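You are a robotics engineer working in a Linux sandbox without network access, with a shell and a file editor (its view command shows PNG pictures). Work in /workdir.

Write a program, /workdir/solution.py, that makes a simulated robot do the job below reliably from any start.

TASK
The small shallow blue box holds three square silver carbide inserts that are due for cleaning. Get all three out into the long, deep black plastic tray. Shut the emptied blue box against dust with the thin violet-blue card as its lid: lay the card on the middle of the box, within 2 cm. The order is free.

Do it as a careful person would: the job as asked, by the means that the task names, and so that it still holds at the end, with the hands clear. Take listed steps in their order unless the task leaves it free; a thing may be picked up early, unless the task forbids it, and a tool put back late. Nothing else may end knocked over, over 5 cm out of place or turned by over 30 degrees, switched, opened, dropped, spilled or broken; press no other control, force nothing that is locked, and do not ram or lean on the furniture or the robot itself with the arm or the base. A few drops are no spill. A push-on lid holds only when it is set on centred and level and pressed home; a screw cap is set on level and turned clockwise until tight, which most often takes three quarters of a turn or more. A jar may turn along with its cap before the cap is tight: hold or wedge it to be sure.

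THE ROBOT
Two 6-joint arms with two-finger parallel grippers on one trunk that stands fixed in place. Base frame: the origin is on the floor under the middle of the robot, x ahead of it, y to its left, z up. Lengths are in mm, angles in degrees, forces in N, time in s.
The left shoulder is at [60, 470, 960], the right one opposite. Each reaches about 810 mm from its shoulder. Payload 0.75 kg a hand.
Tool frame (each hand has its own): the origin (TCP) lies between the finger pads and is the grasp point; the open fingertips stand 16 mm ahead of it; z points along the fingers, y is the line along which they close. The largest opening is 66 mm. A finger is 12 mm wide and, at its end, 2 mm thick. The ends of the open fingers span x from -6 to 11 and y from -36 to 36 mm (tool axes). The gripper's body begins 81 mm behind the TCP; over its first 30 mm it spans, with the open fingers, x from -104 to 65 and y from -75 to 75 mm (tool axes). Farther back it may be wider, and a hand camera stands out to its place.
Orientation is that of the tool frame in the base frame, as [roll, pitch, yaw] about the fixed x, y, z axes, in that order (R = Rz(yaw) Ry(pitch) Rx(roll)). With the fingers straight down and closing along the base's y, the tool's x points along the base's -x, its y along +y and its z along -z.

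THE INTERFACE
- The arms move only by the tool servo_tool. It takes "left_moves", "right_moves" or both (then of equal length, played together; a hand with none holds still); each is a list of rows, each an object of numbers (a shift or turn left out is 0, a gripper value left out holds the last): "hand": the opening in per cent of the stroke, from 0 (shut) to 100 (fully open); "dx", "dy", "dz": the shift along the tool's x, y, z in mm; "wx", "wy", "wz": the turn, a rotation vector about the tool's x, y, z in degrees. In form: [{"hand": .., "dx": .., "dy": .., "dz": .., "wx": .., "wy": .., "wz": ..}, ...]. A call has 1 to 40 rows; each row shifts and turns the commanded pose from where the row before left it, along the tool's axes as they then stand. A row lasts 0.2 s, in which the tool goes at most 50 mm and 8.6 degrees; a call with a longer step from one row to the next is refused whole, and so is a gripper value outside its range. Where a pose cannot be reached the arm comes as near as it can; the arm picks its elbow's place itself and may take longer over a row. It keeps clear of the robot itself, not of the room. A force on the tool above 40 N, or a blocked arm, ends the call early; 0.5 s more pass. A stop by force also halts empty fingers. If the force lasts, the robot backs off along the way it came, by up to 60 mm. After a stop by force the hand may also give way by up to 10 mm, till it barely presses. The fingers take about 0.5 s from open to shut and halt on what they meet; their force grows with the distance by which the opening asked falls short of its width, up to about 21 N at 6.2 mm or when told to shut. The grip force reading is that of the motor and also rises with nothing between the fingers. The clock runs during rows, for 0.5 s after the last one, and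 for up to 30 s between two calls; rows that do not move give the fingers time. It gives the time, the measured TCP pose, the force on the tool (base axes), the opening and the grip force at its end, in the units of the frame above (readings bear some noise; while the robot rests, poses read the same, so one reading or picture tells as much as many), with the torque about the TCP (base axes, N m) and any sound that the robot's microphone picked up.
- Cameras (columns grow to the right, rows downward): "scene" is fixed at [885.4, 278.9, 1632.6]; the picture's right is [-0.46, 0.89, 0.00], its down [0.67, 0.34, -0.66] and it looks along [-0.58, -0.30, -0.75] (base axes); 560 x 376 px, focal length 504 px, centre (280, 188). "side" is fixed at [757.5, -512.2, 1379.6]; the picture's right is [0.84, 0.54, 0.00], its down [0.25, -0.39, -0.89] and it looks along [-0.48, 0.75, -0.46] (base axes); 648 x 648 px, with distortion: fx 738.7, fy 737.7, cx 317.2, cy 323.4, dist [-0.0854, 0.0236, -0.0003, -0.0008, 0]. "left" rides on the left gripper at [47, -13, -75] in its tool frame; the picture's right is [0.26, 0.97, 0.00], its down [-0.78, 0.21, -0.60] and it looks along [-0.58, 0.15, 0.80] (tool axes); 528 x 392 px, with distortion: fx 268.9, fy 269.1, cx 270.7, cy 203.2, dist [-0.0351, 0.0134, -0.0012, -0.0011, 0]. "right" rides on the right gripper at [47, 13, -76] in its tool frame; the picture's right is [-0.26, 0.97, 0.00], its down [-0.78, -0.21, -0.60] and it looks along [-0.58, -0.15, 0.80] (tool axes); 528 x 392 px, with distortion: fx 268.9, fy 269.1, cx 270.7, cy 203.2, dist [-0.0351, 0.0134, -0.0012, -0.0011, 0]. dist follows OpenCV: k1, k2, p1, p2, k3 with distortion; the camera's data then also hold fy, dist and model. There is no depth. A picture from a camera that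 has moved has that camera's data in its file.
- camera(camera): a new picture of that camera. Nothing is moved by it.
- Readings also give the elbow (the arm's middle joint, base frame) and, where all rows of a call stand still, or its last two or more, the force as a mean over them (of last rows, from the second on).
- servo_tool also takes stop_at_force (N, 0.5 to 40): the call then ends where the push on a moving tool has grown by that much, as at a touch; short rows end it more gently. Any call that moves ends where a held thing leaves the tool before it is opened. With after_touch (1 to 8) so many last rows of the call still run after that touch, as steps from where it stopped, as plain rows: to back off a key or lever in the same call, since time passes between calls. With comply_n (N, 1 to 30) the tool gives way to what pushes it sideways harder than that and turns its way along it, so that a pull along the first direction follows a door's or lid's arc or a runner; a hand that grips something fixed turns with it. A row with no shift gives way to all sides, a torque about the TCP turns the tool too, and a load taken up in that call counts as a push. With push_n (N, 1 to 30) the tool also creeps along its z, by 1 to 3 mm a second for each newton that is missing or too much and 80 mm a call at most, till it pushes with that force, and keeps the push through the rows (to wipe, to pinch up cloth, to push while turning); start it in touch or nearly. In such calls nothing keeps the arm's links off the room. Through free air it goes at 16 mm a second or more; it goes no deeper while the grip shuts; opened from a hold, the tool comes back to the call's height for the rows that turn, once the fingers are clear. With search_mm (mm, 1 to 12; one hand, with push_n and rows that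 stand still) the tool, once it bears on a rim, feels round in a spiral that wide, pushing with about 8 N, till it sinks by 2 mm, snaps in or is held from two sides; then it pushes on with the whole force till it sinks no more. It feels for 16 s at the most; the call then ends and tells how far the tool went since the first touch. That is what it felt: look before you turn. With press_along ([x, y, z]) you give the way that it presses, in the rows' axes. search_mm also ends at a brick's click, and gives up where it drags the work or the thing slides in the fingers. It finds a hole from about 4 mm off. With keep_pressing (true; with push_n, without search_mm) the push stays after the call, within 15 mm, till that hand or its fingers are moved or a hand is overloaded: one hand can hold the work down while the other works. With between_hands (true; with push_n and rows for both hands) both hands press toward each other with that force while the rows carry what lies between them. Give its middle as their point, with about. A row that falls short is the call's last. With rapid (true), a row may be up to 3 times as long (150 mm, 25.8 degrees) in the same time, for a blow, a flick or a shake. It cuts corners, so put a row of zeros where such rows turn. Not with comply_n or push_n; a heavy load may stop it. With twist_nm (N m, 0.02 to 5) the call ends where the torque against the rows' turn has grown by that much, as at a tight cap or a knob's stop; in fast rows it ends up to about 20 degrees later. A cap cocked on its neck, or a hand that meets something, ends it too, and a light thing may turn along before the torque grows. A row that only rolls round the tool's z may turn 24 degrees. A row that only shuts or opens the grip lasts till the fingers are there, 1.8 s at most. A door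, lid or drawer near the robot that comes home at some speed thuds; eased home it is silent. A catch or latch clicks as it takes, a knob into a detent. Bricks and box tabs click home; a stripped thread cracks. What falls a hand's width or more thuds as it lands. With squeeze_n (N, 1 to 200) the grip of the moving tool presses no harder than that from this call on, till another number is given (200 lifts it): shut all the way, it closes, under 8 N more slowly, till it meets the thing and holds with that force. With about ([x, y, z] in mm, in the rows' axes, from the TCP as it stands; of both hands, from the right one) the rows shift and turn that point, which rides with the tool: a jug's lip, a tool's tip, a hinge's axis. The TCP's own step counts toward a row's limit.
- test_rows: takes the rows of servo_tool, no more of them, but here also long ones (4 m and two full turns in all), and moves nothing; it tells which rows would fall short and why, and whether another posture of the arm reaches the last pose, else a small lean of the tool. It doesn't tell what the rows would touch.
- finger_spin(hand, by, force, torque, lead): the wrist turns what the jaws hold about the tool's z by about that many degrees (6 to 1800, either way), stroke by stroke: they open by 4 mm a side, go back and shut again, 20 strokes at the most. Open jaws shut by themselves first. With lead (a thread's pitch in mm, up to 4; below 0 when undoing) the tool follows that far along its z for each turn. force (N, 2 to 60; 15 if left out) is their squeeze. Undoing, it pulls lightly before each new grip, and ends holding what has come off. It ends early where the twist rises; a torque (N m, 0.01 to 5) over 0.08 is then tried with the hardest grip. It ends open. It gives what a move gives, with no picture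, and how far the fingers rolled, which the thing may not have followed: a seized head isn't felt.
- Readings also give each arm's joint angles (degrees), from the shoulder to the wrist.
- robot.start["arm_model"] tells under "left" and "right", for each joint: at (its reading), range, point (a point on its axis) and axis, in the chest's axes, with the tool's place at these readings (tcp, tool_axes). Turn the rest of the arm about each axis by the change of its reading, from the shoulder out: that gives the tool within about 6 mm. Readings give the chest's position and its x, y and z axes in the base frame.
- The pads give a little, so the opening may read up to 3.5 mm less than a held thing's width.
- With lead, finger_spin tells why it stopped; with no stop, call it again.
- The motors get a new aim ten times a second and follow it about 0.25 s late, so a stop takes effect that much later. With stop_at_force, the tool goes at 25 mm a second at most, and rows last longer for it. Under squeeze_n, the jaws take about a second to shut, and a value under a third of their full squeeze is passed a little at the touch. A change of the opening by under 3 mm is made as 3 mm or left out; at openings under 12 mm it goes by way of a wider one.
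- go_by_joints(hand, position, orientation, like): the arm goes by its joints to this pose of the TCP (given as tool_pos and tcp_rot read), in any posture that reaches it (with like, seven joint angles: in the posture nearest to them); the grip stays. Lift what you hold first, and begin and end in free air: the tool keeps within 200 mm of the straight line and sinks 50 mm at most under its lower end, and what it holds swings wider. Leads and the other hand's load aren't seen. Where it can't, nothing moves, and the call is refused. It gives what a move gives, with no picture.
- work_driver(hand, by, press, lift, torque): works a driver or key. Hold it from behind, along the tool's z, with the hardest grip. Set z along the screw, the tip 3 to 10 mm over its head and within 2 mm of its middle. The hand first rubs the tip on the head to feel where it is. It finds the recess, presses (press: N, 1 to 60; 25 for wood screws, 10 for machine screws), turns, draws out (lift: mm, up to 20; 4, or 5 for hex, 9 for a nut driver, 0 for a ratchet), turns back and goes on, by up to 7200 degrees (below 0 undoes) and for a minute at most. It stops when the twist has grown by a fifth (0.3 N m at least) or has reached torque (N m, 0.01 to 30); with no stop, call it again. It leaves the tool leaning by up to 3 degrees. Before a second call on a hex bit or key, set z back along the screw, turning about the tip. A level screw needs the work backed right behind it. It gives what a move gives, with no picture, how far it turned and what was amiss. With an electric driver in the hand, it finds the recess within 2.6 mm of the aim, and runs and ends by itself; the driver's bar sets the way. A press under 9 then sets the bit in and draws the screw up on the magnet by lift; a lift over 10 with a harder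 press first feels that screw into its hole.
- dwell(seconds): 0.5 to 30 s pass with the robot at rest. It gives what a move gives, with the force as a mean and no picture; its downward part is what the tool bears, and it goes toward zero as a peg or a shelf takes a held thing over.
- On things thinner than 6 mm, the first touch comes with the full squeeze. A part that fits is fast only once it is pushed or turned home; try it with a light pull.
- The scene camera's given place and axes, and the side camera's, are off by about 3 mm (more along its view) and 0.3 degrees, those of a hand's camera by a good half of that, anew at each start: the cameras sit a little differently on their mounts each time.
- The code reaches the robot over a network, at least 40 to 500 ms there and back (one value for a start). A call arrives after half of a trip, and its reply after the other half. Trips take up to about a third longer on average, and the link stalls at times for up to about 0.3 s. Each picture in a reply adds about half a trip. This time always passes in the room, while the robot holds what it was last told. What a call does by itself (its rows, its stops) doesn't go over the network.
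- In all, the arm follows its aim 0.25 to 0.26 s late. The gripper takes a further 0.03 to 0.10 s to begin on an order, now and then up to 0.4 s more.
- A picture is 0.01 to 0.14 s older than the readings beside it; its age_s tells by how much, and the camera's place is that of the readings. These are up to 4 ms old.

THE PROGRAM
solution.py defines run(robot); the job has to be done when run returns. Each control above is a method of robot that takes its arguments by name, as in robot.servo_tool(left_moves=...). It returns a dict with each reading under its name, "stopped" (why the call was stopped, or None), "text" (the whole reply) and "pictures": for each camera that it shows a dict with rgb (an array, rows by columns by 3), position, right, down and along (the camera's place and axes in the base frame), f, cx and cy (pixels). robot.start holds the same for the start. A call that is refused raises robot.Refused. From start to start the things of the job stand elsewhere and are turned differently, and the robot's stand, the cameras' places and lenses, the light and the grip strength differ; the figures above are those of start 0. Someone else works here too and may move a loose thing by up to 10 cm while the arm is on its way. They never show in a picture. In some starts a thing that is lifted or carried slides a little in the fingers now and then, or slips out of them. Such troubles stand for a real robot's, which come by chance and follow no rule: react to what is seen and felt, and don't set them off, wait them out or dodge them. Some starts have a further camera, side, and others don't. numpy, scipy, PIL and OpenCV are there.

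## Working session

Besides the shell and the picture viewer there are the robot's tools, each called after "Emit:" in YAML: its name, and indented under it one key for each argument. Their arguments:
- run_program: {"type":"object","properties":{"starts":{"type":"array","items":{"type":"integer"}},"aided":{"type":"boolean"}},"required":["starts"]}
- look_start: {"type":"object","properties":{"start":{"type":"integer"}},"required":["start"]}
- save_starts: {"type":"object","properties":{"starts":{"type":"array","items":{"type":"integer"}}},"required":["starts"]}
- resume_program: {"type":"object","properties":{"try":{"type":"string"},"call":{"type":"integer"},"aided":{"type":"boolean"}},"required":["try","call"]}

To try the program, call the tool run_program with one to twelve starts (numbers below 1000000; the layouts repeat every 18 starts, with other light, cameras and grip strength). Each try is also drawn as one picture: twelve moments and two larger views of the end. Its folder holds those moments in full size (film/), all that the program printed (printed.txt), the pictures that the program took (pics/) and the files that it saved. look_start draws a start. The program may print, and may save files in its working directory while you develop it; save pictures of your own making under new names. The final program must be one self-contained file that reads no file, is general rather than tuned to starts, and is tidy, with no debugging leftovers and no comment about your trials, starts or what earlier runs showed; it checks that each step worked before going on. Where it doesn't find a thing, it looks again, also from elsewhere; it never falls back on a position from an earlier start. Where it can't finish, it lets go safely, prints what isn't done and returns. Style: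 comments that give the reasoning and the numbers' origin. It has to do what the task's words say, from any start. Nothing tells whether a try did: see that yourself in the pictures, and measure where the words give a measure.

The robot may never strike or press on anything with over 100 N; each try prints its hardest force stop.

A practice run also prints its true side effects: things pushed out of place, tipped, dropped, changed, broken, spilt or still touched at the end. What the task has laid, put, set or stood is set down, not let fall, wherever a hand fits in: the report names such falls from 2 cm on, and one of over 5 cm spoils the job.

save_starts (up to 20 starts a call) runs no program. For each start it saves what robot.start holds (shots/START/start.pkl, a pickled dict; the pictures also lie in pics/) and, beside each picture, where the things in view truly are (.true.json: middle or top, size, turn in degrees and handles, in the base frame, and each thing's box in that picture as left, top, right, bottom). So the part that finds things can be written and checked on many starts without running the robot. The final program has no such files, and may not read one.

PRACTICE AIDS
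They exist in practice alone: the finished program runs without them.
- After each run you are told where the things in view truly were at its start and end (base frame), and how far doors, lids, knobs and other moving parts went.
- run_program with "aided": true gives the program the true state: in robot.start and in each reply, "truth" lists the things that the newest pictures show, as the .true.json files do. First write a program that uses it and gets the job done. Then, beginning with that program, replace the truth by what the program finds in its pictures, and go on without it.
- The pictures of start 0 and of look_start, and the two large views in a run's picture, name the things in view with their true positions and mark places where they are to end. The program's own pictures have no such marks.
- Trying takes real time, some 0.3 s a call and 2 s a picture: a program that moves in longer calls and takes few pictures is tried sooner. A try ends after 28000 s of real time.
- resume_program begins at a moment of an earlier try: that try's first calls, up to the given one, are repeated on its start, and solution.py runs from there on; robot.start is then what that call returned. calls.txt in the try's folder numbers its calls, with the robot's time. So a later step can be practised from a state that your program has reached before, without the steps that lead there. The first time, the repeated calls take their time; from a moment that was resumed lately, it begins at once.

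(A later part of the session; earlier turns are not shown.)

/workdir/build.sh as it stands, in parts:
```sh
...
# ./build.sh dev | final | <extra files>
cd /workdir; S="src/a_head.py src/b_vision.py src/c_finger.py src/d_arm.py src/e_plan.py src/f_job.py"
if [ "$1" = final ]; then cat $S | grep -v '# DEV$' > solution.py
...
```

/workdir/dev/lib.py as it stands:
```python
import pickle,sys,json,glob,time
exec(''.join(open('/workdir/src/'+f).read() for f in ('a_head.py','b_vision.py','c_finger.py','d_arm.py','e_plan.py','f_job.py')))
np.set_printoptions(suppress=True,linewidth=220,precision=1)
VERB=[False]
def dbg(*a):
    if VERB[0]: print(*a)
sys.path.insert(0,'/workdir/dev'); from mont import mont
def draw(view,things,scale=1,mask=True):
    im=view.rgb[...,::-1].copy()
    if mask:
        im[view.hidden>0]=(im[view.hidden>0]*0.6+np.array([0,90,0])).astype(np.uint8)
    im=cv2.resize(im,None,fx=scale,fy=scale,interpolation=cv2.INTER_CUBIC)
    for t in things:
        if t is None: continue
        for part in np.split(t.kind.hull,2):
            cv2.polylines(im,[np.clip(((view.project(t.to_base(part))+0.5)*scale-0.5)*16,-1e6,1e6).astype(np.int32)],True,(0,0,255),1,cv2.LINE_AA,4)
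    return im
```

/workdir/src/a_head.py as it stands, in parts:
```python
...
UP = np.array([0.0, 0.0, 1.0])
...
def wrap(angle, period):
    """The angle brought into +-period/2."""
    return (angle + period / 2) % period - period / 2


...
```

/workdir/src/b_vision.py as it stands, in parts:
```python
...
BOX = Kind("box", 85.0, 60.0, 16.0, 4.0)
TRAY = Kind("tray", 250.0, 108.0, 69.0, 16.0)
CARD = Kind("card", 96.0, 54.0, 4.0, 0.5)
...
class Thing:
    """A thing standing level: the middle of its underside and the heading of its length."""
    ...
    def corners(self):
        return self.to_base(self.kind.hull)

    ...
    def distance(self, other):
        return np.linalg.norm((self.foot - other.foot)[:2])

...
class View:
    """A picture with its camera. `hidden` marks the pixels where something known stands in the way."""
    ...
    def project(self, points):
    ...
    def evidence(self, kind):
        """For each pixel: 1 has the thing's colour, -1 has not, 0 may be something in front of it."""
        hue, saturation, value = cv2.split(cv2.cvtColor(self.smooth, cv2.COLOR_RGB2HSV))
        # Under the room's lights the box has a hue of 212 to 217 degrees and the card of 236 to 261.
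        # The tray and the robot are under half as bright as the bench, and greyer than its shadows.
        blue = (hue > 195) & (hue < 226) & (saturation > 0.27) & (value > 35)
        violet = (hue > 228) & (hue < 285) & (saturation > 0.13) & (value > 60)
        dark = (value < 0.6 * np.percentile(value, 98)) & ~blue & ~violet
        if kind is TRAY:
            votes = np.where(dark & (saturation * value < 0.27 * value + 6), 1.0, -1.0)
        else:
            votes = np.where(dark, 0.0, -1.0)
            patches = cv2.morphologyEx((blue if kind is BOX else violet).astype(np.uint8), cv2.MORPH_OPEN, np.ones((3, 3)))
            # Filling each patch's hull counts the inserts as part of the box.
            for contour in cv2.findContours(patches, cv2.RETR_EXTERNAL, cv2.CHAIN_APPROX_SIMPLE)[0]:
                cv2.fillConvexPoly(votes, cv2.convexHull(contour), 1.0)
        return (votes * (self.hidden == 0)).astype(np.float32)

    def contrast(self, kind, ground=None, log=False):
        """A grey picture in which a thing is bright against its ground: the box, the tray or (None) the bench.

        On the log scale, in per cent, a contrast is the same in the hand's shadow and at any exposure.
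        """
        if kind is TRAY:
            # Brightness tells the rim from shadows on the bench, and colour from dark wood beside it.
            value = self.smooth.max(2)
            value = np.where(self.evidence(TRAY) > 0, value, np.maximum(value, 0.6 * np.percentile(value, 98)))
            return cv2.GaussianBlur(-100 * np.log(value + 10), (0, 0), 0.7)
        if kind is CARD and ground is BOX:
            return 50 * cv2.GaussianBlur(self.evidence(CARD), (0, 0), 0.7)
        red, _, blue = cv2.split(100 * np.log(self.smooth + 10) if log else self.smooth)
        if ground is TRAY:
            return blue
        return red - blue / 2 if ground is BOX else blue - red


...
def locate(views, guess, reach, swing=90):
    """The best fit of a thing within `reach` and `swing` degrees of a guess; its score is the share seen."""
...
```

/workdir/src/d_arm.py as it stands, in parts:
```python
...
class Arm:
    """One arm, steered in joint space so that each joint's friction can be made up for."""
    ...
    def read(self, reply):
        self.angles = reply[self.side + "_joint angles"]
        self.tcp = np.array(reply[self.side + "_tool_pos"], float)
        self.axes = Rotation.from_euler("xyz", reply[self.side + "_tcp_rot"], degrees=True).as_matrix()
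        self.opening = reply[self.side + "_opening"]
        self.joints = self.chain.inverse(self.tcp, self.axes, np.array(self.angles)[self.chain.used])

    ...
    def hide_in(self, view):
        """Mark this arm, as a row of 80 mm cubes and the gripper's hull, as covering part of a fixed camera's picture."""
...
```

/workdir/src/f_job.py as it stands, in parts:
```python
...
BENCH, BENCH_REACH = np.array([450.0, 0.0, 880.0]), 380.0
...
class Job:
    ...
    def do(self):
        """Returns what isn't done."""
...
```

View /tmp/m.png

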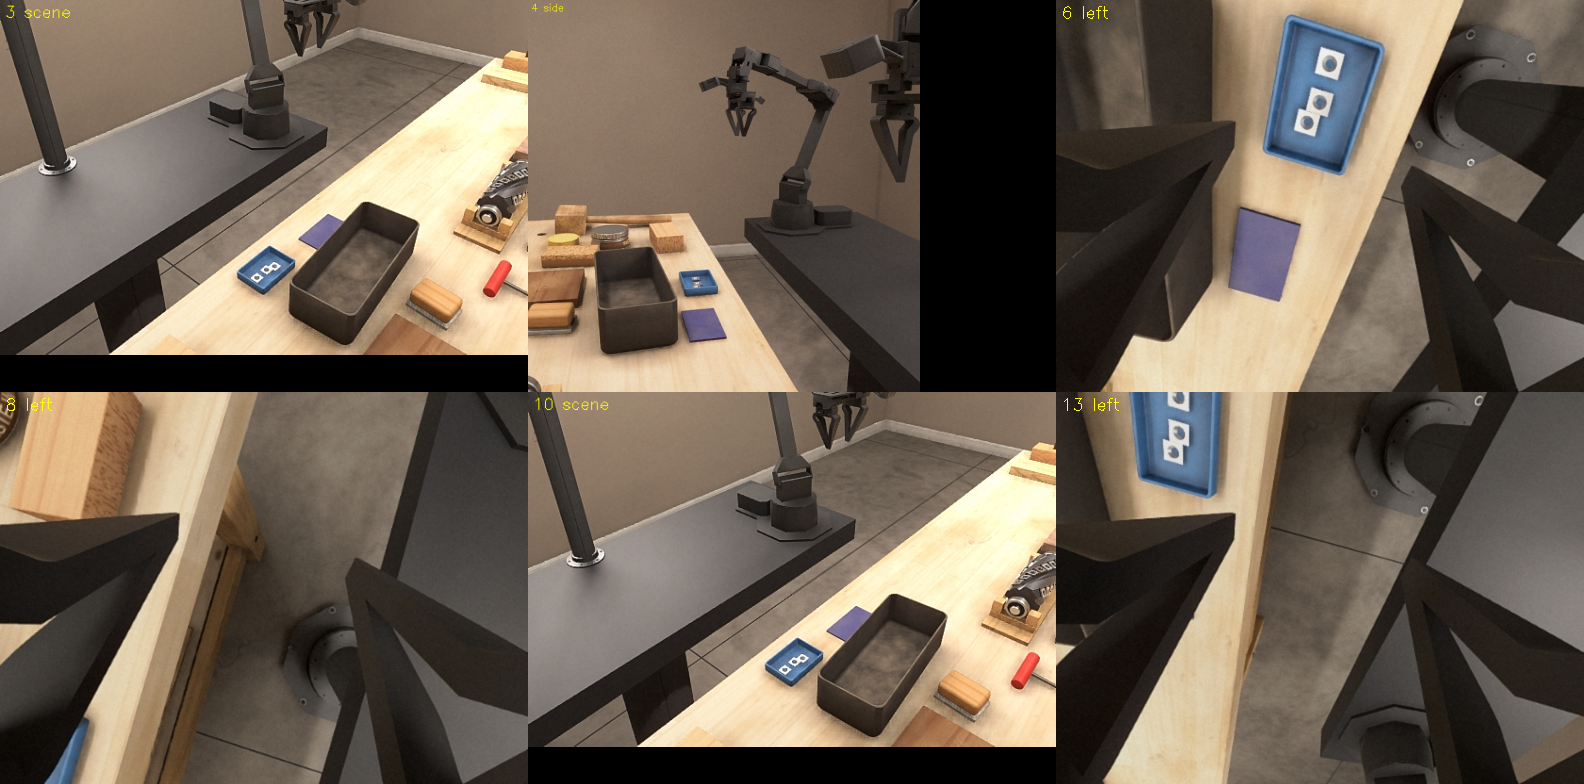

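Emit:
save_starts:
  starts: [18,19,20,21,22,23,24,25,26,27,28,29,30,31,32,33,34,35,36,37]

```text
shots/18: start.pkl, pics/000_scene.true.json, pics/000_right.true.json, pics/000_left.true.json, pics/000_side.true.json
shots/19: start.pkl, pics/000_scene.true.json, pics/000_right.true.json, pics/000_left.true.json, pics/000_side.true.json
shots/20: start.pkl, pics/000_scene.true.json, pics/000_right.true.json, pics/000_left.true.json, pics/000_side.true.json
shots/21: start.pkl, pics/000_scene.true.json, pics/000_right.true.json, pics/000_left.true.json, pics/000_side.true.json
shots/22: start.pkl, pics/000_scene.true.json, pics/000_right.true.json, pics/000_left.true.json, pics/000_side.true.json
shots/23: start.pkl, pics/000_scene.true.json, pics/000_right.true.json, pics/000_left.true.json, pics/000_side.true.json
shots/24: start.pkl, pics/000_scene.true.json, pics/000_right.true.json, pics/000_left.true.json, pics/000_side.true.json
shots/25: start.pkl, pics/000_scene.true.json, pics/000_right.true.json, pics/000_left.true.json, pics/000_side.true.json
shots/26: start.pkl, pics/000_scene.true.json, pics/000_right.true.json, pics/000_left.true.json, pics/000_side.true.json
shots/27: start.pkl, pics/000_scene.true.json, pics/000_right.true.json, pics/000_left.true.json, pics/000_side.true.json
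shots/28: start.pkl, pics/000_scene.true.json, pics/000_right.true.json, pics/000_left.true.json, pics/000_side.true.json
shots/29: start.pkl, pics/000_scene.true.json, pics/000_right.true.json, pics/000_left.true.json, pics/000_side.true.json
shots/30: start.pkl, pics/000_scene.true.json, pics/000_right.true.json, pics/000_left.true.json, pics/000_side.true.json
shots/31: start.pkl, pics/000_scene.true.json, pics/000_right.true.json, pics/000_left.true.json, pics/000_side.true.json
shots/32: start.pkl, pics/000_scene.true.json, pics/000_right.true.json, pics/000_left.true.json, pics/000_side.true.json
shots/33: start.pkl, pics/000_scene.true.json, pics/000_right.true.json, pics/000_left.true.json, pics/000_side.true.json
shots/34: start.pkl, pics/000_scene.true.json, pics/000_right.true.json, pics/000_left.true.json, pics/000_side.true.json
shots/35: start.pkl, pics/000_scene.true.json, pics/000_right.true.json, pics/000_left.true.json, pics/000_side.true.json
shots/36: start.pkl, pics/000_scene.true.json, pics/000_right.true.json, pics/000_left.true.json, pics/000_side.true.json
shots/37: start.pkl, pics/000_scene.true.json, pics/000_right.true.json, pics/000_left.true.json, pics/000_side.true.json
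```

```bash
cd /workdir && cat > dev/col.py <<'E'
exec(open('/workdir/dev/lib.py').read())
N={'insert tray':BOX,'diamond hone card':CARD,'green wet grinder trough':TRAY}
def truth(s):
    T={}
    for f in glob.glob(f'shots/{s}/pics/*.true.json'):
        for t in json.load(open(f))['things']: T[t['name']]=t
    return {k:Thing(k,np.array(T[n]['centre'])-UP*k.height/2,T[n]['yaw']+(90 if k is TRAY else 0)) for n,k in N.items() if n in T},T
if __name__=='__main__':
  for s in sorted(int(p.split('/')[1]) for p in glob.glob('shots/*')):
    d=pickle.load(open(f'shots/{s}/start.pkl','rb')); th,T=truth(s)
    class R: start=d
    arms=[Arm(R,k) for k in('left','right')]
    for cam in ('scene','side'):
        if cam not in d['pictures']: continue
        v=View(d['pictures'][cam])
        for a in arms: a.hide_in(v)
        m=np.zeros(v.rgb.shape[:2],np.uint8); cv2.fillConvexPoly(m,cv2.convexHull(v.project(th[TRAY].corners()).astype(np.int32)),1); m=cv2.erode(m,np.ones((7,7)))&(v.hidden==0)
        if m.sum()<50: continue
        p=v.smooth[m>0]; val=v.smooth.max(2); top=np.percentile(val,98)
        b=v.smooth[(val>0.85*top)]; b=np.median(b,0)
        sat=1-p.min(1)/p.max(1); lr=np.log((p[:,0]+5)/(p[:,2]+5))
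        print('%3d %-5s bench'%(s,cam),b.round(),'lr %.2f'%np.log(b[0]/b[2]),'tray val',np.percentile(p.max(1)/top*100,[50,98]).round(),'sat%',np.percentile(sat*100,[50,95]).round(),'lr%',np.percentile(lr*100,[50,95]).round(),'ok %.2f'%(v.evidence(TRAY)[m>0]>0).mean())
E
sleep 20; python3 dev/col.py
```

```text
  0 scene bench [217. 193. 162.] lr 0.29 tray val [25. 43.] sat% [20. 32.] lr% [20. 33.] ok 0.99
  0 side  bench [216. 181. 150.] lr 0.37 tray val [20. 43.] sat% [28. 46.] lr% [29. 52.] ok 0.92
  1 scene bench [221. 198. 168.] lr 0.28 tray val [27. 43.] sat% [19. 27.] lr% [19. 27.] ok 1.00
  1 side  bench [215. 191. 163.] lr 0.28 tray val [22. 43.] sat% [19. 33.] lr% [20. 35.] ok 1.00
  2 scene bench [221. 189. 156.] lr 0.35 tray val [24. 46.] sat% [24. 34.] lr% [25. 36.] ok 0.99
  2 side  bench [207. 188. 156.] lr 0.28 tray val [21. 47.] sat% [19. 43.] lr% [20. 46.] ok 0.99
  3 scene bench [233. 207. 170.] lr 0.32 tray val [20. 44.] sat% [27. 40.] lr% [28. 43.] ok 0.98
  3 side  bench [232. 195. 157.] lr 0.39 tray val [19. 44.] sat% [30. 49.] lr% [31. 56.] ok 0.81
  4 scene bench [254. 226. 187.] lr 0.31 tray val [27. 39.] sat% [22. 27.] lr% [23. 29.] ok 1.00
  4 side  bench [254. 236. 198.] lr 0.25 tray val [29. 55.] sat% [22. 36.] lr% [24. 40.] ok 0.98
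  5 scene bench [253. 231. 191.] lr 0.28 tray val [27. 51.] sat% [29. 43.] lr% [32. 49.] ok 0.85
  5 side  bench [235. 205. 167.] lr 0.34 tray val [24. 48.] sat% [31. 44.] lr% [33. 51.] ok 0.81
  6 scene bench [206. 183. 156.] lr 0.28 tray val [23. 41.] sat% [19. 28.] lr% [19. 29.] ok 1.00
  6 side  bench [239. 199. 163.] lr 0.39 tray val [22. 42.] sat% [29. 49.] lr% [30. 56.] ok 0.84
  7 scene bench [222. 186. 149.] lr 0.40 tray val [25. 45.] sat% [32. 43.] lr% [35. 48.] ok 0.91
  7 side  bench [237. 197. 160.] lr 0.39 tray val [19. 43.] sat% [31. 52.] lr% [33. 60.] ok 0.78
  8 scene bench [223. 197. 172.] lr 0.26 tray val [28. 44.] sat% [17. 33.] lr% [17. 34.] ok 1.00
  8 side  bench [234. 209. 181.] lr 0.26 tray val [23. 34.] sat% [14. 20.] lr% [14. 20.] ok 1.00
  9 scene bench [212. 188. 154.] lr 0.32 tray val [29. 45.] sat% [24. 36.] lr% [25. 39.] ok 0.98
  9 side  bench [254. 223. 178.] lr 0.36 tray val [24. 48.] sat% [31. 42.] lr% [34. 48.] ok 0.84
 10 scene bench [222. 196. 163.] lr 0.31 tray val [20. 42.] sat% [23. 37.] lr% [24. 40.] ok 0.99
 10 side  bench [251. 208. 168.] lr 0.40 tray val [20. 45.] sat% [30. 50.] lr% [31. 58.] ok 0.79
 11 scene bench [231. 199. 164.] lr 0.35 tray val [31. 46.] sat% [23. 30.] lr% [25. 32.] ok 1.00
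 11 side  bench [237. 207. 169.] lr 0.34 tray val [21. 50.] sat% [26. 46.] lr% [26. 52.] ok 0.88
 12 scene bench [210. 194. 172.] lr 0.20 tray val [31. 44.] sat% [ 9. 13.] lr% [ 8. 12.] ok 1.00
 12 side  bench [234. 195. 163.] lr 0.36 tray val [23. 43.] sat% [25. 35.] lr% [27. 37.] ok 1.00
 13 scene bench [248. 209. 170.] lr 0.38 tray val [29. 46.] sat% [29. 44.] lr% [31. 51.] ok 0.88
 13 side  bench [254. 216. 175.] lr 0.37 tray val [23. 43.] sat% [30. 44.] lr% [33. 50.] ok 0.83
 14 scene bench [245. 205. 166.] lr 0.39 tray val [24. 37.] sat% [26. 37.] lr% [28. 41.] ok 0.97
 14 side  bench [227. 192. 153.] lr 0.39 tray val [22. 43.] sat% [32. 45.] lr% [35. 51.] ok 0.84
 15 scene bench [233. 203. 172.] lr 0.30 tray val [21. 45.] sat% [21. 41.] lr% [22. 44.] ok 0.99
 15 side  bench [206. 184. 161.] lr 0.25 tray val [23. 41.] sat% [15. 26.] lr% [15. 27.] ok 1.00
 16 scene bench [235. 200. 165.] lr 0.36 tray val [20. 34.] sat% [26. 35.] lr% [26. 38.] ok 0.99
 16 side  bench [220. 192. 157.] lr 0.34 tray val [19. 45.] sat% [24. 44.] lr% [25. 49.] ok 0.95
 17 scene bench [229. 210. 183.] lr 0.22 tray val [28. 42.] sat% [13. 26.] lr% [13. 27.] ok 1.00
 17 side  bench [239. 214. 183.] lr 0.27 tray val [21. 49.] sat% [19. 30.] lr% [19. 32.] ok 0.98
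 18 scene bench [250. 226. 201.] lr 0.22 tray val [21. 44.] sat% [15. 29.] lr% [16. 29.] ok 1.00
 18 side  bench [219. 193. 168.] lr 0.26 tray val [20. 43.] sat% [18. 40.] lr% [17. 42.] ok 1.00
 19 scene bench [219. 193. 166.] lr 0.28 tray val [26. 43.] sat% [16. 25.] lr% [16. 26.] ok 0.99
 19 side  bench [216. 197. 172.] lr 0.23 tray val [23. 46.] sat% [14. 25.] lr% [14. 25.] ok 1.00
 20 scene bench [253. 229. 187.] lr 0.30 tray val [27. 42.] sat% [23. 36.] lr% [24. 39.] ok 0.97
 20 side  bench [247. 228. 190.] lr 0.26 tray val [24. 46.] sat% [24. 37.] lr% [26. 41.] ok 0.97
 21 scene bench [252. 220. 177.] lr 0.35 tray val [26. 50.] sat% [31. 42.] lr% [33. 48.] ok 0.86
 21 side  bench [235. 211. 168.] lr 0.33 tray val [25. 37.] sat% [29. 39.] lr% [31. 44.] ok 0.95
 22 scene bench [227. 202. 171.] lr 0.28 tray val [27. 51.] sat% [18. 30.] lr% [18. 32.] ok 0.97
 22 side  bench [244. 224. 192.] lr 0.24 tray val [28. 55.] sat% [23. 35.] lr% [24. 39.] ok 0.97
 23 scene bench [228. 196. 167.] lr 0.31 tray val [23. 46.] sat% [22. 40.] lr% [23. 43.] ok 0.99
 23 side  bench [199. 169. 141.] lr 0.35 tray val [20. 40.] sat% [25. 38.] lr% [25. 41.] ok 0.98
 24 scene bench [245. 214. 175.] lr 0.34 tray val [35. 49.] sat% [28. 39.] lr% [30. 43.] ok 0.96
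 24 side  bench [243. 211. 171.] lr 0.35 tray val [23. 46.] sat% [35. 47.] lr% [39. 54.] ok 0.65
 25 scene bench [233. 191. 155.] lr 0.41 tray val [27. 61.] sat% [32. 44.] lr% [35. 51.] ok 0.79
 25 side  bench [254. 219. 178.] lr 0.36 tray val [22. 48.] sat% [28. 48.] lr% [30. 56.] ok 0.82
 26 scene bench [213. 184. 148.] lr 0.36 tray val [25. 45.] sat% [28. 45.] lr% [30. 50.] ok 0.94
 26 side  bench [243. 220. 184.] lr 0.27 tray val [21. 41.] sat% [21. 35.] lr% [21. 37.] ok 0.99
 27 scene bench [242. 216. 182.] lr 0.29 tray val [28. 48.] sat% [27. 36.] lr% [29. 39.] ok 0.98
 27 side  bench [254. 234. 202.] lr 0.23 tray val [24. 48.] sat% [23. 35.] lr% [24. 38.] ok 0.98
 28 scene bench [232. 201. 167.] lr 0.33 tray val [25. 46.] sat% [23. 42.] lr% [24. 45.] ok 0.97
 28 side  bench [236. 212. 177.] lr 0.29 tray val [22. 45.] sat% [22. 35.] lr% [23. 38.] ok 0.99
 29 scene bench [241. 205. 162.] lr 0.40 tray val [24. 46.] sat% [29. 39.] lr% [31. 44.] ok 0.94
 29 side  bench [211. 189. 157.] lr 0.30 tray val [18. 43.] sat% [22. 45.] lr% [22. 48.] ok 0.99
 30 scene bench [253. 234. 206.] lr 0.20 tray val [24. 47.] sat% [17. 30.] lr% [18. 31.] ok 0.99
 30 side  bench [232. 214. 191.] lr 0.20 tray val [22. 42.] sat% [16. 28.] lr% [17. 29.] ok 1.00
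 31 scene bench [247. 215. 178.] lr 0.33 tray val [27. 52.] sat% [23. 32.] lr% [24. 35.] ok 0.98
 31 side  bench [254. 254. 233.] lr 0.09 tray val [25. 53.] sat% [18. 36.] lr% [19. 39.] ok 0.98
 32 scene bench [237. 212. 176.] lr 0.30 tray val [25. 49.] sat% [20. 29.] lr% [21. 31.] ok 1.00
 32 side  bench [251. 229. 195.] lr 0.25 tray val [21. 47.] sat% [24. 41.] lr% [25. 45.] ok 0.97
 33 scene bench [247. 211. 172.] lr 0.36 tray val [27. 61.] sat% [28. 41.] lr% [30. 47.] ok 0.89
 33 side  bench [239. 207. 172.] lr 0.33 tray val [20. 47.] sat% [24. 43.] lr% [25. 48.] ok 0.95
 34 scene bench [222. 192. 166.] lr 0.29 tray val [21. 41.] sat% [19. 30.] lr% [20. 32.] ok 1.00
 34 side  bench [233. 210. 186.] lr 0.22 tray val [21. 35.] sat% [14. 24.] lr% [14. 24.] ok 1.00
 35 scene bench [242. 214. 178.] lr 0.31 tray val [28. 55.] sat% [24. 41.] lr% [26. 46.] ok 0.94
 35 side  bench [223. 211. 187.] lr 0.18 tray val [24. 43.] sat% [11. 21.] lr% [11. 21.] ok 1.00
 36 scene bench [242. 211. 175.] lr 0.32 tray val [31. 49.] sat% [26. 32.] lr% [27. 35.] ok 1.00
 36 side  bench [235. 205. 171.] lr 0.32 tray val [20. 47.] sat% [25. 44.] lr% [26. 50.] ok 0.93
 37 scene bench [239. 211. 174.] lr 0.32 tray val [22. 56.] sat% [25. 39.] lr% [27. 43.] ok 0.94
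 37 side  bench [227. 201. 167.] lr 0.30 tray val [20. 44.] sat% [22. 45.] lr% [22. 50.] ok 0.95
```

```bash
cd /workdir && python3 - <<'E'
p='src/b_vision.py'; s=open(p).read()
old=s[s.index("        # The tray and the robot are under half"):s.index("        else:\n            votes = np.where(dark, 0.0")]
new='''        # The tray and the robot mostly have a quarter of the bench's brightness. The tray's floor, lit
        # by the bench, reaches 0.6 of it, as shadows do. Only dark wood has a saturation over 0.55.
        share = value / np.percentile(value, 98)
        dark = (share < 0.62) & ~blue & ~violet
        if kind is TRAY:
            votes = np.where(dark & (saturation * value < 0.5 * value + 3), np.clip((0.55 - share) / 0.15, 0, 1), -1.0)
'''
s=s.replace(old,new).replace("np.where(self.evidence(TRAY) > 0, value,","np.where(self.evidence(TRAY) >= 0, value,")
open(p,'w').write(s)
E
cat > dev/tv1.py <<'E'
exec(open('/workdir/dev/col.py').read().split("if __name__")[0])
from multiprocessing import Pool
cv2.setNumThreads(1)
def one(s):
    d=pickle.load(open(f'shots/{s}/start.pkl','rb')); th,T=truth(s)
    class R: start=d
    arms=[Arm(R,k) for k in('left','right')]
    vs=[View(d['pictures'][c]) for c in ('scene','side') if c in d['pictures']]
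    for v in vs:
        for a in arms: a.hide_in(v)
    out=[]
    for views in (vs[:1],vs):
        for k in (TRAY,BOX,CARD):
            t=locate(views,Thing(k,BENCH,0),BENCH_REACH)
            if k not in th: out.append('%s  ? %.2f'%(k.name[0],t.score)); continue
            e=t.distance(th[k]); out.append('%s %3.0f %3.0f %.2f%s'%(k.name[0],e,abs(wrap(t.yaw-th[k].yaw,180)),t.score,'*' if e>12 or t.score<0.5 else ' '))
        out.append('|')
    return '%3d '%s+' '.join(out)
with Pool(8) as p:
    for l in p.map(one,sorted(int(p.split('/')[1]) for p in glob.glob('shots/*'))): print(l)
E
nproc; time python3 dev/tv1.py
```

```text
2multiprocessing.pool.RemoteTraceback: 
"""
Traceback (most recent call last):
  File "/workdir/dev/tv1.py", line 14, in one
    t=locate(views,Thing(k,BENCH,0),BENCH_REACH)
  File "<string>", line 229, in locate
  File "<string>", line 218, in footprint_votes
  File "<string>", line 159, in evidence
NameError: name 'blue' is not defined. Did you mean: 'value'?
"""

The above exception was the direct cause of the following exception:

Traceback (most recent call last):
  File "/workdir/dev/tv1.py", line 20, in <module>
    for l in p.map(one,sorted(int(p.split('/')[1]) for p in glob.glob('shots/*'))): print(l)
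             ~~~~~^^^^^^^^^^^^^^^^^^^^^^^^^^^^^^^^^^^^^^^^^^^^^^^^^^^^^^^^^^^^^^^^
NameError: name 'blue' is not defined

real	0m0.710s
user	0m0.873s
sys	0m0.314s
```

```bash
cd /workdir && python3 - <<'E'
p='src/b_vision.py'; s=open(p).read()
s=s.replace('''        # The tray and the robot mostly have a quarter''','''        blue = (hue > 195) & (hue < 226) & (saturation > 0.27) & (value > 35)
        violet = (hue > 228) & (hue < 285) & (saturation > 0.13) & (value > 60)
        # The tray and the robot mostly have a quarter''')
open(p,'w').write(s)
E
sed -i 's/Pool(8)/Pool(2)/' dev/tv1.py; time python3 dev/tv1.py
```

```text
  0 t   3   0 0.85  b   0   2 0.79  c   4   0 0.78  | t   2   0 0.90  b   3   2 0.76  c   4   2 0.78  |
  1 t   5   0 0.87  b   4   2 0.86  c   3   0 0.83  | t   3   0 0.91  b   3   3 0.82  c   2   0 0.81  |
  2 t   6   4 0.51  b   7   2 0.85  c   6   0 0.78  | t   3   2 0.75  b   4   2 0.79  c   2   2 0.75  |
  3 t   7   0 0.84  b   8   2 0.28* c   3   0 0.70  | t   6   0 0.87  b   6   2 0.79  c   4   2 0.69  |
  4 t   9   2 0.45* b   3   4 0.67  c   3   2 0.54  | t   5   0 0.69  b   3   2 0.72  c   1   0 0.77  |
  5 t  11   0 0.65  b   7   2 0.66  c   9   2 0.51  | t   1   0 0.81  b   2   2 0.59  c   3   2 0.69  |
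  6 t   3   2 0.80  b   4   3 0.69  c   2   0 0.74  | t   3   2 0.82  b   4   2 0.77  c   2   2 0.69  |
  7 t   2   2 0.85  b   4   2 0.76  c   6   0 0.74  | t   2   2 0.89  b   3   2 0.79  c   5   0 0.69  |
  8 t   2   0 0.87  b   2   2 0.80  c   1   0 0.81  | t   2   0 0.89  b   0   2 0.86  c   1   0 0.76  |
  9 t   3   0 0.71  b   7   2 0.24* c   7   0 0.79  | t   3   0 0.91  b   4   2 0.72  c   3   2 0.80  |
 10 t   2   0 0.89  b   4   2 0.41* c   3   0 0.56  | t   2   0 0.89  b   4   2 0.81  c   3   2 0.77  |
 11 t   5   0 0.83  b   8   2 0.77  c   5   0 0.87  | t   3   2 0.88  b   2   3 0.79  c   6   2 0.86  |
 12 t   2   0 0.87  b   3   2 0.83  c   2   2 0.87  | t   3   0 0.84  b   3   2 0.77  c   1   0 0.83  |
 13 t   6   1 0.87  b   7   2 0.81  c   9   0 0.74  | t   4   1 0.91  b   4   2 0.83  c   4   0 0.76  |
 14 t   0   1 0.84  b   6   3 0.78  c   3   0 0.65  | t   3   1 0.81  b   6   2 0.80  c   5   0 0.72  |
 15 t   3   2 0.86  b   2   2 0.76  c   5   3 0.05* | t   3   2 0.92  b   2   2 0.85  c   3   2 0.84  |
 16 t   5   2 0.70  b   4   2 0.80  c   5   0 0.75  | t   3   0 0.67  b   3   2 0.86  c   4   2 0.76  |
 17 t   5   0 0.87  b   4   2 0.88  c   4   2 0.65  | t   3   0 0.86  b   4   4 0.70  c   8   0 0.64  |
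 18 t   5   0 0.89  b   4   2 0.58  c   4   2 0.85  | t   5   0 0.89  b   4   2 0.87  c   4   2 0.79  |
 19 t  20   0 0.55* b   6   2 0.74  c   9   0 0.47* | t   4   2 0.72  b   4   2 0.83  c   3   0 0.64  |
 20 t   8   2 0.81  b   4   2 0.78  c   3   2 0.67  | t   3   2 0.86  b   3   2 0.75  c   2   2 0.82  |
 21 t   3   0 0.78  b   6   2 0.73  c   6   0 0.76  | t   3   0 0.92  b   3   2 0.77  c   3   0 0.75  |
 22 t  16   2 0.76* b   7   3 0.68  c   7   0 0.63  | t   8   2 0.77  b   4   2 0.62  c   5   0 0.73  |
 23 t   4   0 0.82  b   2   2 0.79  c   2   0 0.83  | t   6   0 0.87  b   4   2 0.66  c   4   2 0.82  |
 24 t   2   0 0.78  b   2   2 0.81  c   3   0 0.57  | t   2   0 0.88  b   2   2 0.81  c   2   2 0.76  |
 25 t  11   2 0.85  b  10   2 0.62  c  10   2 0.64  | t   7   2 0.90  b   4   3 0.65  c   6   0 0.60  |
 26 t  10   0 0.87  b  10   2 0.79  c  10   2 0.68  | t  10   0 0.92  b   8   2 0.80  c   4   2 0.72  |
 27 t   5   0 0.80  b   7   2 0.73  c   7   2 0.70  | t   8   2 0.89  b   6   2 0.74  c   7   2 0.77  |
 28 t   2   2 0.84  b   4   2 0.83  c   5   0 0.81  | t   2   0 0.89  b   2   2 0.84  c   3   2 0.79  |
 29 t   3   0 0.83  b   4   2 0.66  c  10   0 0.87  | t   3   2 0.92  b   0   2 0.80  c   8   0 0.72  |
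 30 t   6   0 0.83  b   7   2 0.41* c   6   0 0.83  | t   6   0 0.92  b   6   2 0.81  c   5   2 0.84  |
 31 t   8   1 0.66  b   6   2 0.59  c   8   2 0.76  | t   8   1 0.87  b   8   2 0.72  c   9   2 0.74  |
 32 t   8   0 0.73  b   8   2 0.64  c   2   2 0.87  | t   0   0 0.85  b   3   3 0.62  c   5   2 0.83  |
 33 t  10   0 0.86  b  11   2 0.66  c  12   0 0.74* | t   6   2 0.88  b   3   2 0.85  c  12   0 0.69  |
 34 t   5   0 0.89  b   8   2 0.47* c   5   2 0.75  | t   5   0 0.89  b   6   2 0.81  c   4   0 0.82  |
 35 t  13   0 0.84* b  13   2 0.87* c  18   3 0.38* | t  10   0 0.90  b  11   2 0.90  c   5   2 0.89  |
 36 t   6   0 0.75  b   6   2 0.82  c   4   0 0.79  | t   3   2 0.89  b   2   2 0.80  c   4   2 0.86  |
 37 t  11   0 0.90  b   9   2 0.47* c   8   0 0.75  | t   7   2 0.86  b   0   2 0.82  c   6   3 0.61  |
real	0m56.489s
user	1m44.135s
sys	0m2.602s
```

```bash
cd /workdir && python3 - <<'E'
import pickle,cv2,numpy as np
log=pickle.load(open('runs/007_start0/log.pkl','rb'))
o=[]
for i,(x,y) in ((100,(275,96)),(102,(481,44)),(108,(488,24)),(91,(266,144)),(102,(237,82))):
    im=log[i][2]['pictures']['left']['rgb'][...,::-1]
    im=cv2.copyMakeBorder(im,40,40,40,40,0)[y+8:y+72,x+8:x+72]
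    o.append(cv2.resize(im,None,fx=5,fy=5,interpolation=cv2.INTER_CUBIC))
cv2.imwrite('/tmp/m.png',np.hstack(o))
E
```

```text
(no output)
```

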